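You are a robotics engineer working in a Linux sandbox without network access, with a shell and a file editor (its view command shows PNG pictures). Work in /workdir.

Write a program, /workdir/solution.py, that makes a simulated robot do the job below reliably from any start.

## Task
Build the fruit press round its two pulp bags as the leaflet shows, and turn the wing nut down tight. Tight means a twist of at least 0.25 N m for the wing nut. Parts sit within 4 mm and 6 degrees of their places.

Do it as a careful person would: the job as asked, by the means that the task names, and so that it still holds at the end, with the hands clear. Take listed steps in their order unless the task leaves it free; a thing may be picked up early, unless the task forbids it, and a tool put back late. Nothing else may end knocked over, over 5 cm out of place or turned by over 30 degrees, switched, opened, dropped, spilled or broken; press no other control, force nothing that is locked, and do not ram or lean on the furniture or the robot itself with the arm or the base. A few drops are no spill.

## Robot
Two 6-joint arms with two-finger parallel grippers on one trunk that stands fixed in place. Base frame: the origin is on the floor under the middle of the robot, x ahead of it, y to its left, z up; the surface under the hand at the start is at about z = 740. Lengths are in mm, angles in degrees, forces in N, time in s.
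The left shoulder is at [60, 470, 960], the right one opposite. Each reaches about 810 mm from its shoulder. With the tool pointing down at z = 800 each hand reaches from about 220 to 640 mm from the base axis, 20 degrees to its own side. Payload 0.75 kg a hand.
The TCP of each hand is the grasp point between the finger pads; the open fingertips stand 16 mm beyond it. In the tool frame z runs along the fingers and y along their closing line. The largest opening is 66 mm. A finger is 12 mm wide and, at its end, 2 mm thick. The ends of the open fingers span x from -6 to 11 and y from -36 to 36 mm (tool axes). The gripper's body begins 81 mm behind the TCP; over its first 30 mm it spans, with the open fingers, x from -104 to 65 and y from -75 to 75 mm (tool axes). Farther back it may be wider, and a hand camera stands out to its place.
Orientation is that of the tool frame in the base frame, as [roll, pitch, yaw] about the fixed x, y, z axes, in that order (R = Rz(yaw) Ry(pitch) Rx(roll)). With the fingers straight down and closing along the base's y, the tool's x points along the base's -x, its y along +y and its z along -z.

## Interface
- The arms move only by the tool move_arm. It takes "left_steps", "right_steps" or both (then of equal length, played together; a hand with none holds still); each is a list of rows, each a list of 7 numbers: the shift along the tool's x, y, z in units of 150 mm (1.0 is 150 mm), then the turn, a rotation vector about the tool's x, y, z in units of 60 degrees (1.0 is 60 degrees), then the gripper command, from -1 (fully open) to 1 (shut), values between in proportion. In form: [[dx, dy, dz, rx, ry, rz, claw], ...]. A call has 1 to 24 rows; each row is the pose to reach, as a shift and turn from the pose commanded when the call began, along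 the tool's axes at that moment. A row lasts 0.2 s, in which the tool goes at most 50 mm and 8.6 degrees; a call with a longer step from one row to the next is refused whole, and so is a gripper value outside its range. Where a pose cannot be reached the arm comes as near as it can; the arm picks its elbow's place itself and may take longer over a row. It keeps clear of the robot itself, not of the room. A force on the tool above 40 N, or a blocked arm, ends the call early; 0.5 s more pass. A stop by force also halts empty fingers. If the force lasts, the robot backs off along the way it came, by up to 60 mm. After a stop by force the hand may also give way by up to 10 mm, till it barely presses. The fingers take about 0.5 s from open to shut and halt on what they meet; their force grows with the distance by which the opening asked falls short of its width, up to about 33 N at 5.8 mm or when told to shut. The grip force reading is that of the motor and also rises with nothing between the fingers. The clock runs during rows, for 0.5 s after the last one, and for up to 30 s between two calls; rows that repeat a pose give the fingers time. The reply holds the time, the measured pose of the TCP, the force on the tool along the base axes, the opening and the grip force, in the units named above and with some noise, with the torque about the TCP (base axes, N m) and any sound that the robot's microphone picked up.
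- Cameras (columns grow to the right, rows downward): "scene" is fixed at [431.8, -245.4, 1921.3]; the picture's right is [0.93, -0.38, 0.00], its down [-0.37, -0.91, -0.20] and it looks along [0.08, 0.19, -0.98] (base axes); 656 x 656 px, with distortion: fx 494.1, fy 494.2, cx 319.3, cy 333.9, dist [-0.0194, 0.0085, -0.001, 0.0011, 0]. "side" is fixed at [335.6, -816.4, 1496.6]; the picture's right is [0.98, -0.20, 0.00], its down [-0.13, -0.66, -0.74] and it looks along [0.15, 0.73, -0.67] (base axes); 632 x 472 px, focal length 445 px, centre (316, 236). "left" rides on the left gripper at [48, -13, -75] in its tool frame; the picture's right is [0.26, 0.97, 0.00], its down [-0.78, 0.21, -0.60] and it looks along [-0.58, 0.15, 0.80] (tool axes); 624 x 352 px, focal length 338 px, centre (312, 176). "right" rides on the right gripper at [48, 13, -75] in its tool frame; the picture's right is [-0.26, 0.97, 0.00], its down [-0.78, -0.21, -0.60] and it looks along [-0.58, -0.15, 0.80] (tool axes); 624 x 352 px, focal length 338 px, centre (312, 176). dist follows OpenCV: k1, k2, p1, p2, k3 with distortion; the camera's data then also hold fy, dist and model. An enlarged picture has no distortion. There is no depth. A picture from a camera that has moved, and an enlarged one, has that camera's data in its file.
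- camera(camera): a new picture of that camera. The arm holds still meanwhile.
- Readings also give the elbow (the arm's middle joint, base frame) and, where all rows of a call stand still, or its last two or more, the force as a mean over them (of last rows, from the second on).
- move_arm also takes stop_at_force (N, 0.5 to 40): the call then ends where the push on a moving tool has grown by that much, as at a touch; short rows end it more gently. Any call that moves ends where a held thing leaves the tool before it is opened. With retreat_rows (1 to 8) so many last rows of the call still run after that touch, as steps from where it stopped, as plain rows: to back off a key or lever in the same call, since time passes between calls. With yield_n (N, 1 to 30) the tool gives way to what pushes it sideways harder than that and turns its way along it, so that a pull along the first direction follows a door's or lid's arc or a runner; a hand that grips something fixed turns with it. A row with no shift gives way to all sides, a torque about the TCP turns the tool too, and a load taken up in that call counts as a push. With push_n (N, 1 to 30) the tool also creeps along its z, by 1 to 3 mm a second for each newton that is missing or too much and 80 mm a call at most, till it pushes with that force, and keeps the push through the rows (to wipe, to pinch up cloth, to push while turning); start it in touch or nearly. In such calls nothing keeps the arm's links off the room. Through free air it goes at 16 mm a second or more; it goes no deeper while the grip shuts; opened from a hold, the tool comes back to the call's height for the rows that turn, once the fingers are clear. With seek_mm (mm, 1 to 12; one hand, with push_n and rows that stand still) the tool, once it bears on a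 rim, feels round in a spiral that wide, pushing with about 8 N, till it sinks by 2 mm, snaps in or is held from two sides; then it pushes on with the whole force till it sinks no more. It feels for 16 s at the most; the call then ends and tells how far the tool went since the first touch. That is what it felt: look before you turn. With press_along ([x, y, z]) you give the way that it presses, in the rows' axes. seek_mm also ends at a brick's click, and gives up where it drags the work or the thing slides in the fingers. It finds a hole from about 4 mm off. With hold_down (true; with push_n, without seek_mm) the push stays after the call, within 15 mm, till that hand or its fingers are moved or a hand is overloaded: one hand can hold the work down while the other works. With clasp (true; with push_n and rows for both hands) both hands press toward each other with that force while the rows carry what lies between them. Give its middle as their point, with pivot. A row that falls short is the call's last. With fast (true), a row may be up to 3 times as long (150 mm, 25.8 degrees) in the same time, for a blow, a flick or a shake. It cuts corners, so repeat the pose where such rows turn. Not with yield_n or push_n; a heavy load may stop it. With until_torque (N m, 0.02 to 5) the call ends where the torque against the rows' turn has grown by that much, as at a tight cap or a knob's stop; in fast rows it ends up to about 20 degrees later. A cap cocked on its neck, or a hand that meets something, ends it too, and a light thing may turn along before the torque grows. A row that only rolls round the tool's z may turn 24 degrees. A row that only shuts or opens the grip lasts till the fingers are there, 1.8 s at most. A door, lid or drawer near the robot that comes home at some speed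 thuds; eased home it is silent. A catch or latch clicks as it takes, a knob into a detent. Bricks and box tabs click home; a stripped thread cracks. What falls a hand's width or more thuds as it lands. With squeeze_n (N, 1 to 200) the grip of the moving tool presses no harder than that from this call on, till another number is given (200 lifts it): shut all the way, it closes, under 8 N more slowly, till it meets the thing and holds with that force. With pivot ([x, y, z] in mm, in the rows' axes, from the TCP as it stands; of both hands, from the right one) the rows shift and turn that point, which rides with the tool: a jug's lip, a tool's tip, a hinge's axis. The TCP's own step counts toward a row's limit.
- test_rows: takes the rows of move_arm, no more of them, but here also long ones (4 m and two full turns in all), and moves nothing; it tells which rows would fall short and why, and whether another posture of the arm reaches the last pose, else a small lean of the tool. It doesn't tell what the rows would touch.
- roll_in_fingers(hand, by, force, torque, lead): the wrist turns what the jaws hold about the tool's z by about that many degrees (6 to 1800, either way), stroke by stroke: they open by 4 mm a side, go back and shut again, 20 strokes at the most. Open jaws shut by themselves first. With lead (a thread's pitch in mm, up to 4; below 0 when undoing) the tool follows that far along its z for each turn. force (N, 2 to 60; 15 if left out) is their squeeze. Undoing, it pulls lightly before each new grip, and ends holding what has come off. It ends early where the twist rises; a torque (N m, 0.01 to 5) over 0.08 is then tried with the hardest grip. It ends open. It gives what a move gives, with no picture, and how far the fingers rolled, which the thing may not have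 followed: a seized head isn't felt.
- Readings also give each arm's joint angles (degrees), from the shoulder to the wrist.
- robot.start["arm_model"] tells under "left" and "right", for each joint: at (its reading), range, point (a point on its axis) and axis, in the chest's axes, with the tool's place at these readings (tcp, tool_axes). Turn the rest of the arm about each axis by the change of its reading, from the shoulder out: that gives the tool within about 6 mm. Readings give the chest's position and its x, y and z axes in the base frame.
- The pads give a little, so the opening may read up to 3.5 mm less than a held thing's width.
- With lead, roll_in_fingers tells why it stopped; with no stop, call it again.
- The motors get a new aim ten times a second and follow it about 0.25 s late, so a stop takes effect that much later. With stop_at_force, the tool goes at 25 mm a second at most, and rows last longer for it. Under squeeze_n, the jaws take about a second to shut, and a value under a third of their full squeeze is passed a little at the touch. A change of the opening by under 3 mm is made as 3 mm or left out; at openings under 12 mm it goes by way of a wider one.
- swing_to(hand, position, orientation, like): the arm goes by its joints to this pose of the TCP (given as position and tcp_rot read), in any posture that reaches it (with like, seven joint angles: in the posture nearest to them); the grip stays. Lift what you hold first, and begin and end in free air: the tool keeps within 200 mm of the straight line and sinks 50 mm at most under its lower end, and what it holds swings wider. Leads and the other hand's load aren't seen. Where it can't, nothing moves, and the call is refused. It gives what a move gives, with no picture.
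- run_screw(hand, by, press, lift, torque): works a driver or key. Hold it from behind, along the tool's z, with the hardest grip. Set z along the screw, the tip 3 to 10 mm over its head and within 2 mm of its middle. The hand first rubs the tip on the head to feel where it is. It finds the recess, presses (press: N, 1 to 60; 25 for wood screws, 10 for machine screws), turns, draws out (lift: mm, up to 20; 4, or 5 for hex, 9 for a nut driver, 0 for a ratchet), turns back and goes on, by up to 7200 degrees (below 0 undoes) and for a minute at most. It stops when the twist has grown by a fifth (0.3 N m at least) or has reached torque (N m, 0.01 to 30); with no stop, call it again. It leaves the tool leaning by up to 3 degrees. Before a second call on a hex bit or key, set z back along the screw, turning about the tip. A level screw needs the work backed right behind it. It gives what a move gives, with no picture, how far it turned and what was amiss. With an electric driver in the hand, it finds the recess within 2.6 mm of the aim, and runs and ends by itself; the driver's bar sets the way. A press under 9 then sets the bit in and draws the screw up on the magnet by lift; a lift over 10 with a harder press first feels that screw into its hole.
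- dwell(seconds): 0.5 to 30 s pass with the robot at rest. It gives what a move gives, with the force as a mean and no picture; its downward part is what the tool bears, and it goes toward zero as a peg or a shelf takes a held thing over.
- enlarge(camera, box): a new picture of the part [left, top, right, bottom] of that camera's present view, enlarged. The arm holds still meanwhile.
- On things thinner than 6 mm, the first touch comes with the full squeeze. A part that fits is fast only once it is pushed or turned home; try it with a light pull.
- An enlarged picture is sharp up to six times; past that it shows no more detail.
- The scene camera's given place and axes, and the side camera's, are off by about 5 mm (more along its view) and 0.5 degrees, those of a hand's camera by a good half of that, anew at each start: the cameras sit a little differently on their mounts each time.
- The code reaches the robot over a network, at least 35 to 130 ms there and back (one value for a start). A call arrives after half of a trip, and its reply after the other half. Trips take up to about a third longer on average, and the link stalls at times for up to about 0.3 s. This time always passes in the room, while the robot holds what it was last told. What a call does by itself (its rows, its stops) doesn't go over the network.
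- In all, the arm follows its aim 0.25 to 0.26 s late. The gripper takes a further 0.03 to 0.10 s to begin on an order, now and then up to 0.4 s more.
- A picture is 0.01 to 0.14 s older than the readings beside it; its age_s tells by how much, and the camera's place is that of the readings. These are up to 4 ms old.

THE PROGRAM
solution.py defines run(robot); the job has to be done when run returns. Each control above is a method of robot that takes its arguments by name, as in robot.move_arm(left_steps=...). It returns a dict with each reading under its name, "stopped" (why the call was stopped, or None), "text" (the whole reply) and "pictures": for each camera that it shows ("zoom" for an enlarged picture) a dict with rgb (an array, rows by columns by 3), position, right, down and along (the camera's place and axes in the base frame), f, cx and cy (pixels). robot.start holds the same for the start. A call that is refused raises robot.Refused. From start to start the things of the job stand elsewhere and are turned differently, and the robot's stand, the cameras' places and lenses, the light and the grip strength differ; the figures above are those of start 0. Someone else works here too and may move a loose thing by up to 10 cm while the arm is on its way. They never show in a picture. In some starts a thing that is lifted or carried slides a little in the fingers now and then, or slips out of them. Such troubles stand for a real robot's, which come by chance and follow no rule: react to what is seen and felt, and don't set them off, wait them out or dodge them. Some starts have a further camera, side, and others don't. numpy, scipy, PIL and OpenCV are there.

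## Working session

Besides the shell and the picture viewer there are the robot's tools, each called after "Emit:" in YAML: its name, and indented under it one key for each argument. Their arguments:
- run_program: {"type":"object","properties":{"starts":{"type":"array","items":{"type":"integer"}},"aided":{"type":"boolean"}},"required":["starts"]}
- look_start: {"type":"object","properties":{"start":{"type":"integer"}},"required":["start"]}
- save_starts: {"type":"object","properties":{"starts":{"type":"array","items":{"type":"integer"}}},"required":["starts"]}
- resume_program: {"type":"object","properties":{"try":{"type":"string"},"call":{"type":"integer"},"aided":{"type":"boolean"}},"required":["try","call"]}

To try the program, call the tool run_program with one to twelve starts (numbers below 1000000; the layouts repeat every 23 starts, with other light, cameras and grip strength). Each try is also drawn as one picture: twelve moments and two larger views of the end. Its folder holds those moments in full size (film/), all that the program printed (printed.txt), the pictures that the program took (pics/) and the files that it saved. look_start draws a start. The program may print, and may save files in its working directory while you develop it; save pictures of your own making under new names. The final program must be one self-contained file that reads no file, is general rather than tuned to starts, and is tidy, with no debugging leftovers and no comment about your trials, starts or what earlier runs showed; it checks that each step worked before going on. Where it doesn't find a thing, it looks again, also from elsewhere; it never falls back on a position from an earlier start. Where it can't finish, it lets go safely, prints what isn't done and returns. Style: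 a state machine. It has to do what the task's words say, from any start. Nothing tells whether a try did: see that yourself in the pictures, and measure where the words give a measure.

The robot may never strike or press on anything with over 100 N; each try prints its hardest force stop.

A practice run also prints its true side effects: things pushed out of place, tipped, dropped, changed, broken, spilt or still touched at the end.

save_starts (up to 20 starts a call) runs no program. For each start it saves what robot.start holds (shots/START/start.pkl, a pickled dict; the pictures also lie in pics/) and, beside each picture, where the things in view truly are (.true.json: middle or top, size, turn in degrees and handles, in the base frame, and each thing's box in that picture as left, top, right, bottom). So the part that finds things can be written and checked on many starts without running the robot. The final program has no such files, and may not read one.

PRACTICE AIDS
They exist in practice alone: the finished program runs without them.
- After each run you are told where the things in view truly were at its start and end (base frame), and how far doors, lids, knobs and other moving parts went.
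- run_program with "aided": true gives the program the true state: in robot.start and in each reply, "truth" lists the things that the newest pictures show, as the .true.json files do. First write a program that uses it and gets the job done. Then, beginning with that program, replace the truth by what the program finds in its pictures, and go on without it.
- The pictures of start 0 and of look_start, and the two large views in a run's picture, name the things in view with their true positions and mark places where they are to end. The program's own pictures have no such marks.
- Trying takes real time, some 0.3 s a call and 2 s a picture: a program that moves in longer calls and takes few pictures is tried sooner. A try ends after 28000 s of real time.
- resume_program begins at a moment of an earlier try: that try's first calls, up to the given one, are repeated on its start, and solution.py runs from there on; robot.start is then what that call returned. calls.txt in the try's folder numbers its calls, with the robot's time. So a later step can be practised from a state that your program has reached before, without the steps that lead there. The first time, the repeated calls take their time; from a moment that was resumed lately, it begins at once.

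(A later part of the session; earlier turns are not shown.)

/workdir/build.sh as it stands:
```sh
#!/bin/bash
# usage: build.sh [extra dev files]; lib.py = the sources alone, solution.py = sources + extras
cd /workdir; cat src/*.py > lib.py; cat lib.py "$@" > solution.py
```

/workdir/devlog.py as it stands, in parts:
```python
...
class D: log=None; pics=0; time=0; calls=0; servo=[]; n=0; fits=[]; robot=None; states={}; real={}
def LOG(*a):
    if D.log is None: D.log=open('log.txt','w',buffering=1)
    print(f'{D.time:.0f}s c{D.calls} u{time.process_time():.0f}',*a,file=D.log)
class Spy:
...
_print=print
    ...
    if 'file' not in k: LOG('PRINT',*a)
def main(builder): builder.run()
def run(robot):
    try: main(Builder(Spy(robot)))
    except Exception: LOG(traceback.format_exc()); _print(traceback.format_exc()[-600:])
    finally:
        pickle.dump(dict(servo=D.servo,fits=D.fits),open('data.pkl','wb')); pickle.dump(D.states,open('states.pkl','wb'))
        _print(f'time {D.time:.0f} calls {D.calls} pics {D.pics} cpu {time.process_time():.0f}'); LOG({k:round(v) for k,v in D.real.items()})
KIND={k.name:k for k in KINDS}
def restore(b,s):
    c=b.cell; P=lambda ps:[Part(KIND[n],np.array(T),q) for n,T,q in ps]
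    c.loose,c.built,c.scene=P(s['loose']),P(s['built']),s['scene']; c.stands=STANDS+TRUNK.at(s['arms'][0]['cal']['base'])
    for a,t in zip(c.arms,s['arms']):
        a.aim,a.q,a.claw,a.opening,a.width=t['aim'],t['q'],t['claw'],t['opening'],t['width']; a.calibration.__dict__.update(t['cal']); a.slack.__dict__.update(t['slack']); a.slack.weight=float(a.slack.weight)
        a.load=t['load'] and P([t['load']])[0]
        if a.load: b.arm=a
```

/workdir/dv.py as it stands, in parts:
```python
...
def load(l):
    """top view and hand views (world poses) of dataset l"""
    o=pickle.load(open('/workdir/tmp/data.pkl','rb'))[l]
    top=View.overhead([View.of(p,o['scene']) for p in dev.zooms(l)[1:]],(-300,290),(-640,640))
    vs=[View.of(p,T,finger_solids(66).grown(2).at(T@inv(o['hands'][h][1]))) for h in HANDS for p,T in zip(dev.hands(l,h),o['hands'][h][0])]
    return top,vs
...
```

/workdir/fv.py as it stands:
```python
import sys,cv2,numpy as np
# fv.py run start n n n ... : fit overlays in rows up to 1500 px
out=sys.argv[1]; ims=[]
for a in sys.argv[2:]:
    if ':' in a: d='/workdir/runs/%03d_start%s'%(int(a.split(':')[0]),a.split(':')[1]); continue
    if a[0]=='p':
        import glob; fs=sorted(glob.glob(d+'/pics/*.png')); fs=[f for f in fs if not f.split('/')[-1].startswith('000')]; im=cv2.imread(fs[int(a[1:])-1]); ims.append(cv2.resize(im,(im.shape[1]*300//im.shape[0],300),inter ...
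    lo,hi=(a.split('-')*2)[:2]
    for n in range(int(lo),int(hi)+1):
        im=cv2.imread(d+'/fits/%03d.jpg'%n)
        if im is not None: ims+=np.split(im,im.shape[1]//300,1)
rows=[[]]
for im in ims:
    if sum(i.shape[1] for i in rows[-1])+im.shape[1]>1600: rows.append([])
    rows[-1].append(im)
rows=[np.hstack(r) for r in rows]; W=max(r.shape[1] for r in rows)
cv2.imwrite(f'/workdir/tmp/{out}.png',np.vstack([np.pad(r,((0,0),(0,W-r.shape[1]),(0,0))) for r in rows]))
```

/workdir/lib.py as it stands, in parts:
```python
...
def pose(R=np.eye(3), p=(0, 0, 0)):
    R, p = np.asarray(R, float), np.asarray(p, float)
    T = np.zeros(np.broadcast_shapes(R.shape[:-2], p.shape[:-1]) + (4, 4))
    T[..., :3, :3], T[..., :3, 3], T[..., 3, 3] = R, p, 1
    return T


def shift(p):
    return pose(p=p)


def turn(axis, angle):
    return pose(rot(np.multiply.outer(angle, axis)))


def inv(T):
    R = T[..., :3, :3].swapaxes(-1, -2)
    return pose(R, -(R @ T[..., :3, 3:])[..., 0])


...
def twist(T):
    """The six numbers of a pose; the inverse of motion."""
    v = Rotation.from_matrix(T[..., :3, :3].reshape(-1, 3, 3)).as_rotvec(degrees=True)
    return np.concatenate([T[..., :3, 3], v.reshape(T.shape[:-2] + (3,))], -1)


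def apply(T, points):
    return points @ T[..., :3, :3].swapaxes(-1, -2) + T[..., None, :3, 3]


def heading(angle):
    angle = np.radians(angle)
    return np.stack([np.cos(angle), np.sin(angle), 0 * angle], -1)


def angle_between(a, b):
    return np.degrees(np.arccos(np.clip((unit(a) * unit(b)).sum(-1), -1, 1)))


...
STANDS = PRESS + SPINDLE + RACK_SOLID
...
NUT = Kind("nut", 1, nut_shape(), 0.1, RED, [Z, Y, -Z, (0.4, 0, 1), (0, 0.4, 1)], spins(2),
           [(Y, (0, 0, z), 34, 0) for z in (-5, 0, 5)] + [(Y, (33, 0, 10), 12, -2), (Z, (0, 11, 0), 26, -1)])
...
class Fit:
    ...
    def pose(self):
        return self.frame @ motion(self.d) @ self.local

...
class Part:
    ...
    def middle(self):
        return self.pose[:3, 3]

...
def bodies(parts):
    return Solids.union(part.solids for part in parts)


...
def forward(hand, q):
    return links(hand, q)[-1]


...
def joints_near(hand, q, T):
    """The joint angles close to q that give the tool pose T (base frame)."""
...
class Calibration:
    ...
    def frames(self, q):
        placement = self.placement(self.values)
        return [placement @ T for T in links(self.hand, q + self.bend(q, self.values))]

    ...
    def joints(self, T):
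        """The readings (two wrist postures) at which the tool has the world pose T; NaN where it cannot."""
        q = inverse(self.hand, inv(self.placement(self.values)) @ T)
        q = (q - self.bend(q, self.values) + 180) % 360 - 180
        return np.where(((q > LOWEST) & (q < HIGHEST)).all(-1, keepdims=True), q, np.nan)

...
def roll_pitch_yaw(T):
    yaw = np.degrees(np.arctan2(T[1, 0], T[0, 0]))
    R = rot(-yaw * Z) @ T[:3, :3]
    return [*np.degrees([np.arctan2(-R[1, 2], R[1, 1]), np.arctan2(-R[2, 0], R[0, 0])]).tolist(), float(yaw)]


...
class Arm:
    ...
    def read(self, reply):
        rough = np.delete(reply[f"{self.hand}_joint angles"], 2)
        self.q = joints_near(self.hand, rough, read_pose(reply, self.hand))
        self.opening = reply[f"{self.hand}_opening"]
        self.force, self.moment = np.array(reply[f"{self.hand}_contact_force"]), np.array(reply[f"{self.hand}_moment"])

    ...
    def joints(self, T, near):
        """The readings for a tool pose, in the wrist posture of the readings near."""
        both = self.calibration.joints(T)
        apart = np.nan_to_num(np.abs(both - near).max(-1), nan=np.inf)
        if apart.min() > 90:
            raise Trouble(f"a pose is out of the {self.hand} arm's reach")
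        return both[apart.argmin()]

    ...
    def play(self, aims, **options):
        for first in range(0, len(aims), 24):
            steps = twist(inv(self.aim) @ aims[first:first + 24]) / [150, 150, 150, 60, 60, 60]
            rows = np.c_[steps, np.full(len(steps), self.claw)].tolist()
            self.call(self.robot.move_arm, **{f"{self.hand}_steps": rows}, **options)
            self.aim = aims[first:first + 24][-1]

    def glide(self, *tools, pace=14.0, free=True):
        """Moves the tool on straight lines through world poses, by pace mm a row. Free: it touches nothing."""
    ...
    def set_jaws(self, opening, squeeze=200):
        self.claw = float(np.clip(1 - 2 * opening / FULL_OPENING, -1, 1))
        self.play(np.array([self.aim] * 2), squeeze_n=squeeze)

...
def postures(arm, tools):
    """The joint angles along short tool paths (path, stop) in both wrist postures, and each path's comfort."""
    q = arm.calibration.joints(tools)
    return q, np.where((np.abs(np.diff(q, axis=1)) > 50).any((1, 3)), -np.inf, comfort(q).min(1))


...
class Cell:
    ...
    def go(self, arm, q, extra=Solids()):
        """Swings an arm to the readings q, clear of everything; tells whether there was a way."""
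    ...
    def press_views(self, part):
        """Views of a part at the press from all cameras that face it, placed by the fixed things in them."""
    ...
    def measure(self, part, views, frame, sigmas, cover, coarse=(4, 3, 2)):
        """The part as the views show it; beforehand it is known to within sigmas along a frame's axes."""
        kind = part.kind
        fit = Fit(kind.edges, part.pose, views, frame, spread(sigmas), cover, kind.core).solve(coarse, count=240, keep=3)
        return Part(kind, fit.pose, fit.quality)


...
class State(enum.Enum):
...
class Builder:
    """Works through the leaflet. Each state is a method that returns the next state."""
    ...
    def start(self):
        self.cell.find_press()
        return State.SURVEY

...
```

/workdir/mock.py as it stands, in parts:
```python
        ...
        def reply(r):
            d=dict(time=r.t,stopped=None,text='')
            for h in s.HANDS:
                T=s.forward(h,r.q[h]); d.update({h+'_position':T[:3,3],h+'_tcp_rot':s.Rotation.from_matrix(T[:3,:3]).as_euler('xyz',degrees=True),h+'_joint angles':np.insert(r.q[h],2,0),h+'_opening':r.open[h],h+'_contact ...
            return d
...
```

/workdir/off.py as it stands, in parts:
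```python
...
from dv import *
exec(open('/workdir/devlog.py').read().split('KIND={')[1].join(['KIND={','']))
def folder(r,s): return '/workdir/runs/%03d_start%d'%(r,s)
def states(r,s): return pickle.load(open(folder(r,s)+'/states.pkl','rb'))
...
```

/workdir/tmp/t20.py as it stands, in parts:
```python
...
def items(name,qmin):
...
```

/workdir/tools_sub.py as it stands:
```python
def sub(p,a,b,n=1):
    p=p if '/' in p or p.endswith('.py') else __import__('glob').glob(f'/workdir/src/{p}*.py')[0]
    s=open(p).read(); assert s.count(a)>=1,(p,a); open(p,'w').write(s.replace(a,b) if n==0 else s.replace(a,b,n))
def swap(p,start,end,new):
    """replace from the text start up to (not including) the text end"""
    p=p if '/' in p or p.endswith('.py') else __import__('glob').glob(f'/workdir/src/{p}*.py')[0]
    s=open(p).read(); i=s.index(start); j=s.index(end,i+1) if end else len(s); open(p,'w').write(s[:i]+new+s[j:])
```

View /workdir/tmp/a.png

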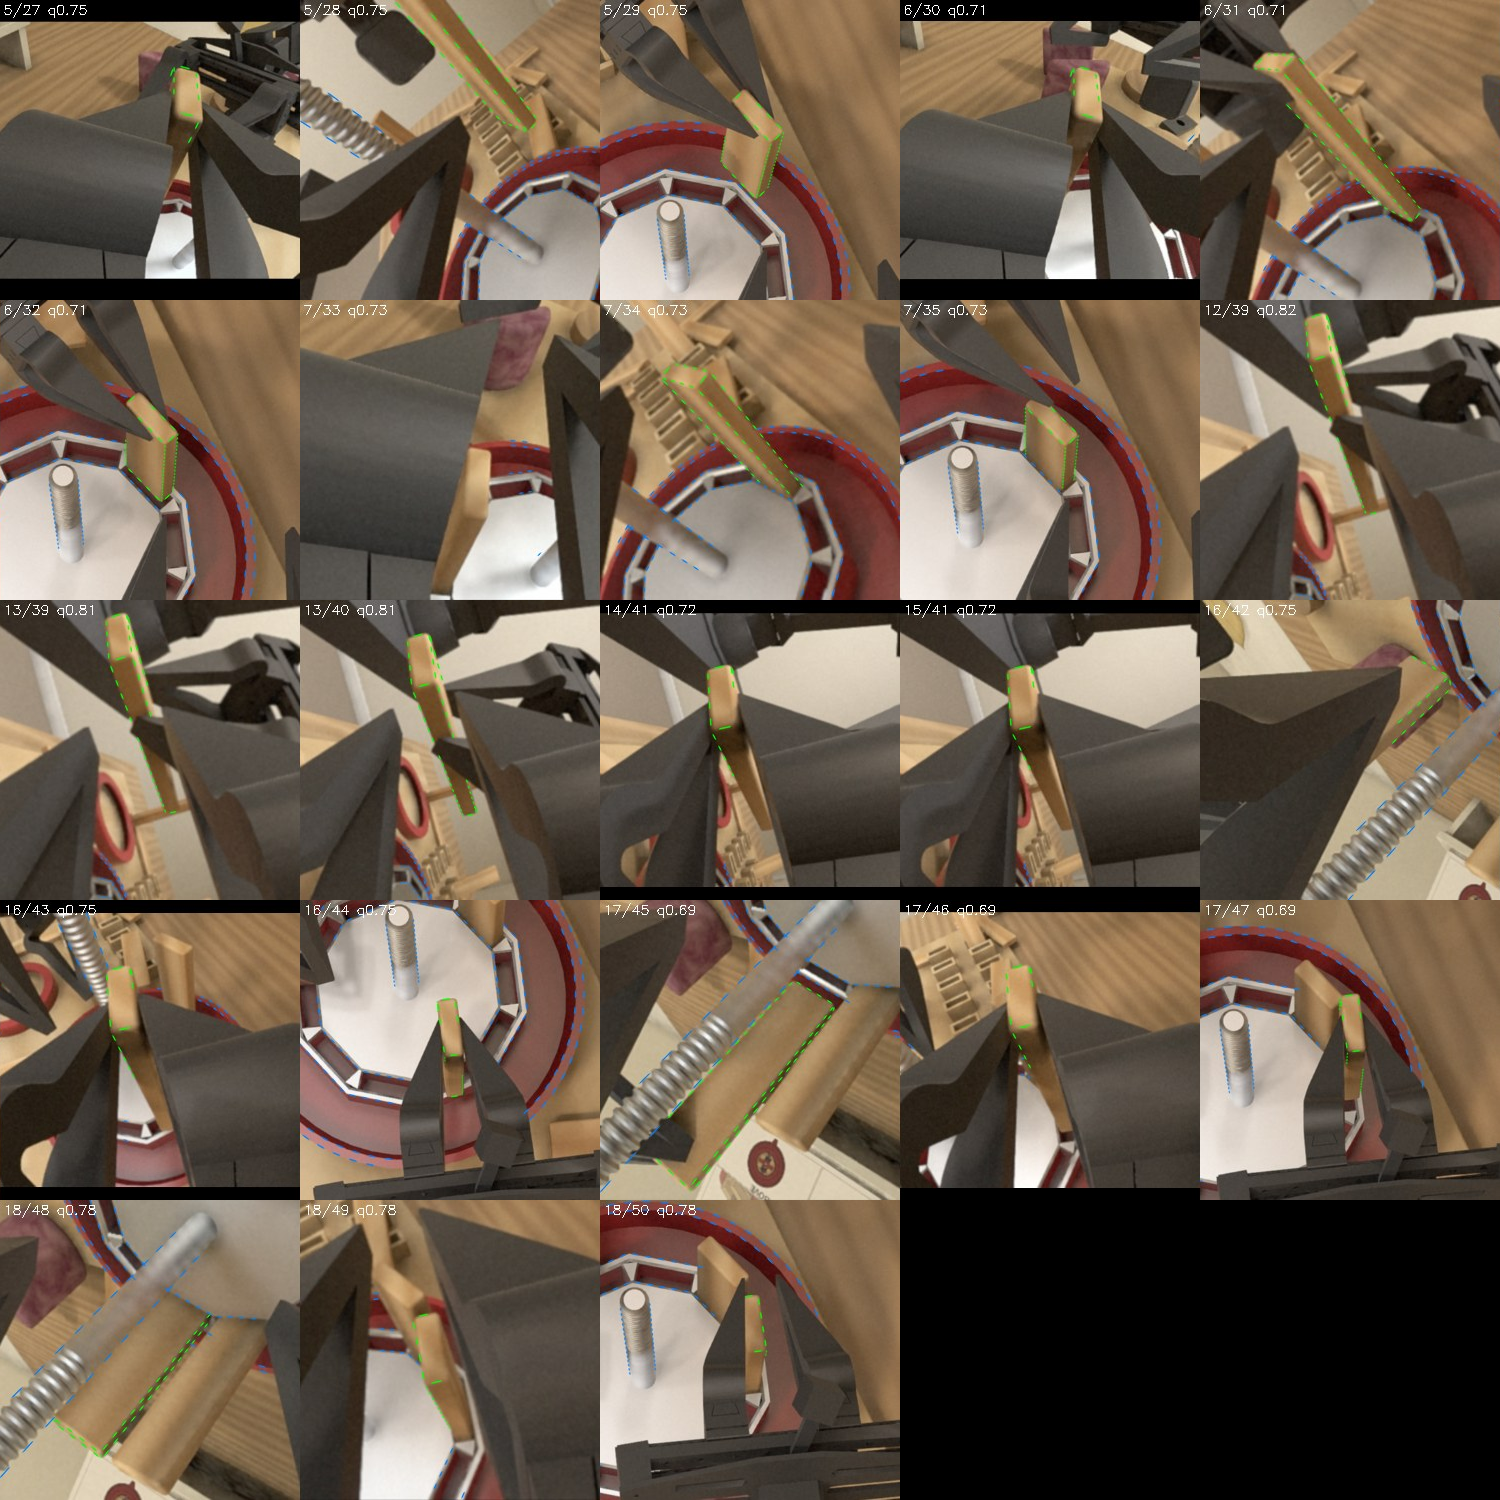

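```bash
cd /workdir && ./lg 15 11 56 162 | grep -v "cam \|swing\|CARRY\|CHOOSE\|cal " | cut -c1-175; python fv.py a 15:11 2-3 6-7 9-10 13-14
```

```text
54s c57 survey hoo[-125,250,762]q72 bag[32,-185,797]q69 bag[67,-332,795]q55 nut[-161,-408,765]q70 pla[-196,-246,756]q56 boa[-10,-326,763]q64 boa[-4,-445,759]q59 blo[-112,-157,
54s c57 PICK bag take bag[67 -332 795] right w37 pad[-1 -18 20] dir[-0.05,0.77,-0.64] q[-7 55 64 51 80 60] way[0 0 70] score 9.7 skew 0
69s c58 jaws r 47 -> 47.0 force 0.0
72s c60 glide r 1mm miss [-0.2 -0.9 1.1] F [-2 1 0] open 47.0
72s c61 fit1 take bag q0.71 views [24] d [0.2 0.4 1.1 -0.3 -1.1 0.1] at [67.6 -331.2 795.9]
74s c62 glide r 32mm miss [-1.1 -0.8 2.7] F [3 -0 1] open 47.0
74s c63 fit2 take bag q0.73 views [24,25] d [0.1 0.1 0.2 0 0 -0 ] at [67.7 -331.1 796.1]
76s c64 glide r 35mm miss [-0.7 -0.5 1.8] F [-10 -0 3] open 47.0
77s c65 jaws r 0 -> 37.7 force 32.7
79s c66 glide r 69mm miss [-0.7 0.4 -0.7] F [3 -0 -7] open 37.7
79s c67 fit3 <genexpr> bag q0.78 views [26] d [0.8 0.3 -1.3 0.1 0.3 0.5] at [67.8 -330.7 865.8]
79s c67 fit4 <genexpr> bag q0.78 views [26] d [-0.1 1.1 0 0.1 0.2 0.8] at [67.8 -330.7 866.1]
79s c67 PUT bag put [31 0 862] drop 28 q[28 46 45 47 68 106] in[[10.0,-32.0,10.0],[21.0,-64.0,20.0]] back[-0 -36 60] score 4.7
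83s c70 jaws l 66 -> 65.9 force 0.0
86s c72 glide l 3mm miss [0.3 -0.3 3.6] F [-5 4 1] open 65.9
88s c73 glide r 8mm miss [0.7 0.1 0.8] F [-12 -4 -4] open 37.7
88s c76 fit5 measure_load bag q0.63 views [27,28,29] d [-1.6 -0.7 0.1 0 -0.3 0.3] at [51.1 -64.9 992.3]
90s c77 glide r 70mm miss [-0.6 0.1 3.6] F [-12 -8 -4] open 37.7
90s c80 fit6 measure_load bag q0.68 views [30,31,32] d [0.8 0.5 -0.3 -0.3 -0.4 0 ] at [30.5 0.1 974.8]
92s c81 glide r 9mm miss [-1 0.8 -1.1] F [-11 -6 -4] open 37.7
92s c82 glide r 3mm miss [0.1 0 1.6] F [-13 -7 -3] open 37.7
94s c83 glide r* 13mm miss [1.9 1.6 4.6] F [-0 -0 1] open 37.7
96s c84 glide r* 31mm miss [2.4 1.2 4.2] F [1 0 0] open 37.7
98s c85 glide r* 30mm miss [1.9 1.9 4.6] F [0 -1 0] open 37.7
99s c86 jaws r 42 -> 42.5 force 0.0
101s c87 glide r 69mm miss [0.9 0.4 -1.2] F [11 6 -2] open 42.5
101s c87 CHECK bag 
101s c90 fit7 inspect bag q0.65 views [33,34,35] d [0.8 5.3 0.5 0.3 -0.7 -0.8] at [32.2 5.3 862.5]
101s c90 PICK nut take nut[-161 -408 765] right w34 pad[0 0 5] dir[-0.7,-0.32,-0.64] q[13 45 93 -7 92 172] way[0 0 70] score 9.8 skew 0
102s c91 jaws r 44 -> 42.5 force 0.0
106s c94 glide r 3mm miss [1.1 -0.2 1.7] F [8 2 -4] open 42.5
106s c95 fit8 take nut q0.60 views [36] d [-0.6 0.3 0.7 -0.4 0.7 -0.2] at [-161.8 -407.6 765.5]
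108s c96 glide r 39mm miss [0.1 0.2 -2.2] F [-5 -2 3] open 42.5
108s c97 fit9 take nut q0.80 views [36,37] d [1.1 0.4 1.2 0.3 -0.7 0 ] at [-160.7 -407.2 766.7]
110s c98 glide r 33mm miss [-0.2 -0.6 -1.2] F [-5 -1 3] open 42.5
111s c99 jaws r 0 -> 31.8 force 33.0
113s c100 glide r 70mm miss [0.9 0.5 0 ] F [4 1 -8] open 31.8
113s c101 fit10 <genexpr> nut q0.86 views [38] d [0.1 1.1 0.2 0.5 -0.4 -0.5] at [-159.7 -406.5 836.5]
113s c101 fit11 <genexpr> nut q0.85 views [38] d [-0.6 0.7 -0.9 0.4 -0 -0.6] at [-159.7 -406.5 836.5]
113s c101 PUT nut put [0 0 992] drop 0 q[56 41 51 -44 63 67] in[[0.0,0.0,35.0],[0.0,0.0,70.0]] back[-65 -0 25] score 4.0
119s c104 jaws l 66 -> 65.9 force 0.1
123s c106 glide l 3mm miss [-1.3 -0.6 -0.5] F [-10 5 1] open 65.9
124s c107 glide r 13mm miss [-1 -0.1 4.7] F [-7 -13 -6] open 31.8
124s c110 fit12 measure_load nut q0.85 views [39,40,41] d [-0.7 -0.8 0.5 -0 0.4 0.1] at [-0.2 -0.9 1078 ]
126s c111 glide r 74mm miss [1.6 -1.3 1 ] F [10 15 -0] open 31.8
126s c114 fit13 measure_load nut q0.85 views [42,43,44] d [0.3 0.1 0 -0 0.1 -0.1] at [1.5 -0.9 1004.2]
128s c115 glide r 5mm miss [0.8 -0.1 0.4] F [5 6 -1] open 31.8
129s c116 glide r 2mm miss [-0.3 -0.7 1.5] F [-5 -9 -4] open 31.8
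130s c117 glide r 0mm miss [-0.2 -0.6 1.6] F [-5 -6 -1] open 31.8
131s c118 glide r 0mm miss [-0.2 -0.5 1.5] F [-2 -3 -1] open 31.8
132s c119 glide r 2mm miss [-0.1 -0.1 -0.3] F [2 4 1] open 31.8
133s c120 glide r* 5mm miss [0.4 0.3 1.9] F [-0 0 3] open 31.8
134s c121 jaws r 39 -> 38.9 force 0.1
136s c122 glide r 70mm miss [0.7 2.1 1 ] F [6 10 -1] open 38.9
136s c122 CHECK nut 
136s c125 fit14 inspect nut q0.81 views [45,46,47] d [-0 0.2 -4.8 -0.3 0.2 0.2] at [-0 0.2 987.2]
136s c125 FINISH [] 
143s c128 PRINT the press is built
```

View /workdir/tmp/a.png

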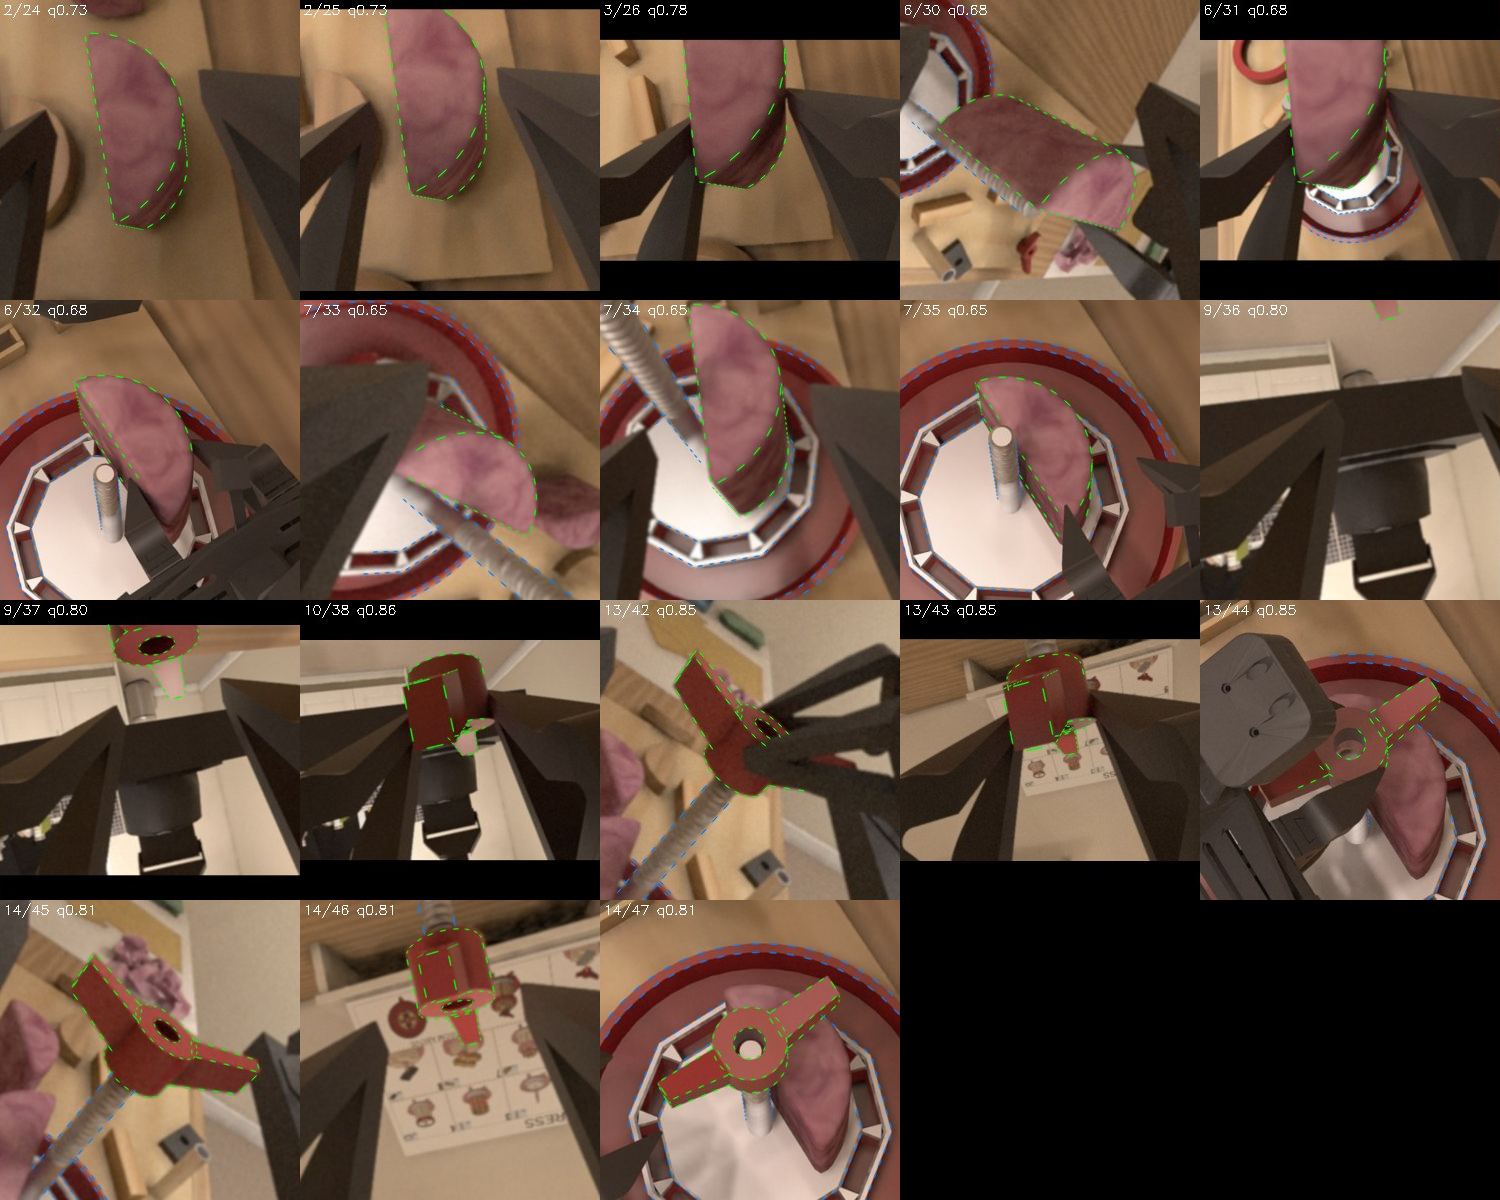

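```bash
cd /workdir && python - <<'E'
from tools_sub import *
swap('devlog.py','def main(builder)','KIND={','''def main(builder): builder.run()
def resume_from(robot): return None
def run(robot):
    try:
        spy=Spy(robot); src=resume_from(robot)
        if src:
            folder,call=src[:2]; folder='/workdir/runs/'+folder; D.time=robot.start.get('time',0)
            spy.start=pickle.load(open(folder+'/start.pkl' if os.path.exists(folder+'/start.pkl') else '/workdir/shots/%s/start.pkl'%folder.split('start')[1],'rb'))
        pickle.dump({k:v for k,v in spy.start.items() if k!='truth'},open('start.pkl','wb'))
        b=Builder(spy)
        if src:
            S=pickle.load(open(folder+'/states.pkl','rb')); key=[k for k in S if k[0]==call][-1]; restore(b,S[key]); b.jobs=b.jobs[len(b.jobs)-S[key]['left']:]; D.calls=call; D.state=State[key[1]]
        main(b)
    except Exception: LOG(traceback.format_exc()); _print(traceback.format_exc()[-600:])
    finally:
        pickle.dump(dict(servo=D.servo,fits=D.fits),open('data.pkl','wb')); pickle.dump(D.states,open('states.pkl','wb'))
        _print(f'time {D.time:.0f} calls {D.calls} pics {D.pics} cpu {time.process_time():.0f}'); LOG({k:round(v) for k,v in D.real.items()})
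''')
E
cat > tmp/m_exp.py <<'E'
def resume_from(robot): return ('015_start5',69) if robot.start['time']<100 else ('015_start11',122)
def flips(b):
    a=b.arm
    def sw(q):
        try: q=np.array(q,float); T=forward(a.hand,q); a.call(a.robot.swing_to,hand=a.hand,position=T[:3,3].tolist(),orientation=roll_pitch_yaw(T),like=np.insert(q,2,0).tolist()); a.aim=T; LOG('sw ok',q,a.q); return True
        except Trouble as t: LOG('sw',q,t); return False
    def rows(*qs,step=8,**k):
        path=[]; q0=joints_near(a.hand,a.q,a.aim)
        for q in qs:
            q=np.array(q,float); T=forward(a.hand,np.linspace(q0,q,41)); d=twist(inv(T[:-1])@T[1:]); n=int(40*max(np.linalg.norm(d[:,:3],axis=1).max()/(5.5*step),np.linalg.norm(d[:,3:],axis=1).max()/step))+1
            path+=list(np.linspace(q0,q,n+1)[1:]); q0=q
        t=D.time
        try: a.play(forward(a.hand,np.array(path)),**k); LOG('rows',len(path),f'{D.time-t:.1f}s',q,np.delete(D.reply[a.hand+'_joint angles'],2),D.reply['text'][:0])
        except Trouble as e: LOG('rows',q,e)
        a.read(D.reply); a.aim=forward(a.hand,a.q) if np.abs(a.q-q).max()>5 else a.aim
    rows([50,5,90,20,60,-100],[43,0,100,45,40,-35])
    if sw([43,0,100,45,-40,-35]): sw([43,0,100,45,40,-35])
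    sw([43,0,100,45,15,-35]); 
    if sw([43,0,100,45,-15,-35]): sw([43,0,100,45,15,-35])
    rows([43,0,100,45,30,-35]); rows([43,0,100,45,-30,-35]); rows([43,0,100,45,30,-35])
    rows([30,10,80,-30,-45,40]); rows([50,0,100,100,50,-90]); rows([30,0,90,-60,-40,100],step=14,fast=True); rows([45,5,100,30,60,-60],step=14,fast=True)
    sw([30,10,80,-30,-45,40]); sw([43,17,89,45,-44,-35]); sw([43,0,100,45,40,-35])
def nut(b):
    c=b.cell; l,a=c.arms; c.built=c.built[:1]
    part=Part(NUT,shift([0,0,987.]))
    def look():
        p=c.measure(part,c.press_views(part),shift(part.middle),(1,1,3,1,1,40),STANDS+bodies(c.built),(8,6,4,3,2)); part.pose=p.pose
        LOG('NUT',p.middle,'yaw',np.degrees(np.arctan2(p.pose[1,0],p.pose[0,0])).round(1),'tilt',angle_between(p.pose[:3,2],Z).round(1))
    look(); a.set_jaws(0)
    out=-a.calibration.frames(a.q)[0][:3,3]; az=np.degrees(np.arctan2(out[1],out[0])); C=np.array([5.5,0,6])
    def tools(R,angles,z): return shift(36*heading(angles)+np.multiply.outer(z+0*angles,Z))@R@shift(-C)
    Rs=(turn(Z,az+np.array([0,-15,15]))[:,None,None]@turn(Y,180-np.arange(30,66,5))[:,None]@turn(Z,np.array([0,180]))).reshape(-1,4,4)
    q,ease=postures(a,np.array([tools(R,np.arange(0,360,30.),1000) for R in Rs])); sc=ease.max(1)*.5-Rs[:,2,2]*10; i=sc.argmax(); R=Rs[i]; LOG('crank',R[:3,2],q[i,0])
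    yaw=np.degrees(np.arctan2(part.pose[1,0],part.pose[0,0])); ang=yaw+70
    a.glide(shift(30*Z)@a.tool)
    top=tools(R,np.array(ang),part.middle[2]+42); qq=a.calibration.joints(top)[ease[i].argmax()]
    c.go(a,qq,part.solids); a.glide(top); a.glide(shift(-30*Z)@top)
    for k in range(5):
        angles=ang-np.arange(15,241 if k==0 else 361,15.); a.glide(*tools(R,angles,part.middle[2]+11),free=False); ang=angles[-1]
        p=apply(a.tool,C[None])[0]; LOG('tip',np.hypot(*p[:2]).round(1),np.degrees(np.arctan2(p[1],p[0])).round(1),ang%360,p[2].round(1),D.reply['text'][-200:] if k==0 else '')
        part.pose=shift(part.middle-2*Z)@turn(Z,np.degrees(np.arctan2(p[1],p[0]))-18); look()
def main(b):
    (flips if D.calls==69 else nut)(b)
E
./build.sh devlog.py tmp/m_exp.py
```

```text
(no output)
```

Emit:
resume_program:
  try: "015_start5"
  call: 69

```text
start 5: the program ran to its end; ended at 110 s after 15 calls; force stops 0; side effects: press stave4 is still touched; picture: runs/016_start5/film.png
truly, at the start (base frame, mm): spindle sleeve middle [405.0, -225.0, 792.0], turned -90.0 degrees; stave middle [532.0, 369.0, 755.0], turned -90.0 degrees; stave middle [633.0, 406.0, 757.0], turned -90.0 degrees; stave middle [575.0, 323.0, 757.0], turned 130.0 degrees; stave middle [448.0, 278.0, 757.0], turned -156.0 degrees; stave middle [374.0, -9.0, 757.0], turned 13.0 degrees; stave middle [580.0, 147.0, 781.0], turned -94.0 degrees; stave middle [446.0, 359.0, 757.0], turned -90.0 degrees; stave middle [394.0, 56.0, 757.0], turned 14.0 degrees; stave middle [656.0, 358.0, 758.0], turned -90.0 degrees; stave middle [525.0, 65.0, 757.0], turned 171.0 degrees; top hoop middle [445.0, 180.0, 761.0], turned -90.0 degrees; pulp bag middle [662.0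, -282.0, 795.0], turned 5.0 degrees; half-round board middle [560.0, -265.0, 763.0], turned -90.0 degrees; press block middle [496.0, -232.0, 764.0], turned 99.0 degrees; pulp bag middle [699.0, -444.0, 793.0], turned 30.0 degrees
truly, at the end (base frame, mm): spindle sleeve middle [405.0, -225.0, 792.0], turned -90.0 degrees; stave middle [532.0, 369.0, 755.0], turned -90.0 degrees; stave middle [633.0, 406.0, 757.0], turned -90.0 degrees; stave middle [575.0, 323.0, 757.0], turned 130.0 degrees; stave middle [448.0, 278.0, 757.0], turned -156.0 degrees; stave middle [338.0, -69.0, 1034.0], turned 78.0 degrees; stave middle [580.0, 147.0, 781.0], turned -94.0 degrees; stave middle [446.0, 359.0, 757.0], turned -90.0 degrees; stave middle [394.0, 56.0, 757.0], turned 14.0 degrees; stave middle [656.0, 358.0, 758.0], turned -90.0 degrees; stave middle [525.0, 65.0, 757.0], turned 171.0 degrees; top hoop middle [445.0, 180.0, 761.0], turned -90.0 degrees; pulp bag middle [662.0, -282.0, 795.0], turned 5.0 degrees; half-round board middle [560.0, -265.0, 763.0], turned -90.0 degrees; press block middle [496.0, -232.0, 764.0], turned 99.0 degrees; pulp bag middle [699.0, -444.0, 793.0], turned 30.0 degrees
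time 110 calls 81 pics 0 cpu 1
```

Emit:
resume_program:
  try: "015_start11"
  call: 122

```text
start 11: the program ran to its end; ended at 178 s after 33 calls; force stops 0; side effects: press pan was pushed out of place; press nut is still touched; picture: runs/017_start11/film.png
truly, at the start (base frame, mm): spindle sleeve middle [355.0, -175.0, 792.0], turned -90.0 degrees; stave middle [611.0, 269.0, 812.0], turned -81.0 degrees; stave middle [369.0, 340.0, 757.0], turned 171.0 degrees; stave middle [359.0, -17.0, 757.0], turned 167.0 degrees; stave middle [420.0, 118.0, 757.0], turned 171.0 degrees; stave middle [521.0, 356.0, 812.0], turned 19.0 degrees; stave middle [432.0, 345.0, 812.0], turned 114.0 degrees; stave middle [658.0, 330.0, 765.0], turned 180.0 degrees; stave middle [558.0, 356.0, 767.0], turned 180.0 degrees; stave middle [627.0, 383.0, 759.0], turned -180.0 degrees; stave middle [486.0, 405.0, 757.0], turned -100.0 degrees; top hoop middle [395.0, 230.0, 761.0], turned -90.0 degrees; pulp bag middle [553.0, -204.0, 795.0], turned 122.0 degrees; half-round board middle [516.0, -464.0, 760.0], turned -8.0 degrees; press block middle [408.0, -177.0, 764.0], turned -66.0 degrees; pulp bag middle [587.0, -352.0, 795.0], turned -87.0 degrees
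truly, at the end (base frame, mm): spindle sleeve middle [355.0, -175.0, 792.0], turned -90.0 degrees; stave middle [611.0, 269.0, 812.0], turned -81.0 degrees; stave middle [369.0, 340.0, 757.0], turned -31.0 degrees; stave middle [359.0, -19.0, 757.0], turned -21.0 degrees; stave middle [420.0, 118.0, 757.0], turned -31.0 degrees; stave middle [521.0, 356.0, 812.0], turned 19.0 degrees; stave middle [432.0, 345.0, 812.0], turned 114.0 degrees; stave middle [658.0, 330.0, 765.0], turned 180.0 degrees; stave middle [558.0, 356.0, 767.0], turned -180.0 degrees; stave middle [627.0, 383.0, 759.0], turned -180.0 degrees; stave middle [486.0, 405.0, 757.0], turned -93.0 degrees; top hoop middle [395.0, 230.0, 761.0], turned -90.0 degrees; pulp bag middle [553.0, -204.0, 795.0], turned 122.0 degrees; half-round board middle [516.0, -464.0, 760.0], turned -8.0 degrees; press block middle [408.0, -177.0, 764.0], turned -66.0 degrees; pulp bag middle [474.0, 20.0, 861.0], turned -46.0 degrees
time 178 calls 155 pics 18 cpu 4
```

```bash
cd /workdir; ./lg 16 5 | cut -c1-200; ./lg 17 11 | grep -v "cam \|fit" | cut -c1-260; python fv.py a 17:11 1-6
```

```text
85s c70 rows 20 4.6s [43 0 100 45 40 -35] [43.2 1.8 99.9 44.4 40.6 -35 ] 
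85s c70 sw [43 0 100 45 -40 -35] the right arm refused a move: it found no way there; nothing moved
87s c71 sw ok [43 0 100 45 15 -35] [43.1 1.6 100.2 45.1 15.5 -35.1]
88s c72 sw ok [43 0 100 45 -15 -35] [43 1.5 100.5 44.1 -14.3 -34.1]
89s c73 sw ok [43 0 100 45 15 -35] [42.9 1.5 100.5 44.5 14.8 -34.3]
90s c74 rows 2 1.0s [43 0 100 45 30 -35] [43 1.5 100.5 45.4 29.7 -35.5] 
92s c75 rows 8 2.2s [43 0 100 45 -30 -35] [42.9 1.4 100.6 44.3 -29.2 -34.2] 
95s c76 rows 8 2.1s [43 0 100 45 30 -35] [43.1 1.4 100.7 44.7 29.8 -34.8] 
98s c77 rows 13 3.2s [30 10 80 -30 -45 40] [30.2 10.2 81.2 -30 -44.5 39.8] 
102s c78 rows 19 4.3s [50 0 100 100 50 -90] [50.1 1.5 100.2 99.3 49.4 -90 ] 
106s c79 rows 13 3.4s [30 0 90 -60 -40 100] [30.2 1.5 90.9 -60.3 -39.6 100.2] 
109s c80 rows 14 3.5s [45 5 100 30 60 -60] [45.1 5.1 100.1 29.3 59.6 -59.6] 
109s c80 sw [30 10 80 -30 -45 40] the right arm refused a move: it found no way there; nothing moved
109s c80 sw [43 17 89 45 -44 -35] the right arm refused a move: it found no way there; nothing moved
110s c81 sw ok [43 0 100 45 40 -35] [43.1 1.6 100 44.4 40.4 -35 ]
110s c81 {'move_arm': 52,'swing_to': 9}
136s c125 NUT [-0 0.2 987.1] yaw 0.2 tilt 0.3
138s c126 jaws r 0 -> 0.0 force 25.3
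138s c126 crank [0.6 0.3 -0.8] [[45 39.7 50.2 -12 52.2 -160.7]
 [45 39.7 50.2 168 -51.3 19.3]]
139s c127 glide r 30mm miss [-1 -0.5 -0.6] F [1 1 -4] open 0.0
140s c128 swing r [62 23 59 -46 69 70] err [-0 -0.2 0.1 0.1 -0.1 -0 ]
144s c129 swing r [49 44 38 -14 62 -158] err [-0.1 -0.2 0.5 -0 -0.3 0.2]
145s c130 glide r 1mm miss [0 0.1 -0.1] F [-0 -0 2] open 0.0
146s c131 glide r 28mm miss [-0.2 0.1 2 ] F [10 14 2] open 0.0
150s c132 glide r* 63mm miss [2.2 -3.3 -2.1] F [-5 -7 -1] open 0.0
150s c132 tip 34.6 -163.8 190.19671465573552 996.0 right_elbow: [181.0,-324.0,1200.0]
right joints allow a turn about the tool's z of: [320.0,-20.0]
chest position: [-0.1,-0.0,960.1]
chest axes: [[1.0,0.0,0.0],[0.0,1.0,0.0],[0.0,0.0,1.0]]
150s c135 NUT [0 0.1 986.3] yaw 174.2 tilt 0.2
157s c137 glide r* 40mm miss [-22.9 28.1 10.8] F [1 8 9] open 0.0
157s c137 tip 62.1 159.8 190.1967146557355 1008.0 
157s c140 NUT [-1.2 0.5 983.7] yaw 129.7 tilt 2.3
164s c142 glide r* 50mm miss [19.4 -21.5 -0.8] F [-3 -12 1] open 0.0
164s c142 tip 32.0 -120.2 190.1967146557355 993.9 
164s c145 NUT [-1.1 -0.1 982.7] yaw 125.5 tilt 0.9
171s c147 glide r* 25mm miss [0.8 -3.1 -1.5] F [-4 -7 -0] open 0.0
171s c147 tip 35.9 -164.8 190.19671465573538 992.2 
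171s c150 NUT [-2.8 1.1 983.6] yaw 130.0 tilt 0.5
178s c152 glide r* 31mm miss [22.8 -24.6 0.7] F [-4 -14 3] open 0.0
178s c152 tip 33.3 -112.5 190.19671465573538 995.3 
178s c155 NUT [-3.3 0.1 982.5] yaw 120.1 tilt 0.4
178s c155 {'camera': 13,'enlarge': 11,'move_arm': 90,'swing_to': 9}
```

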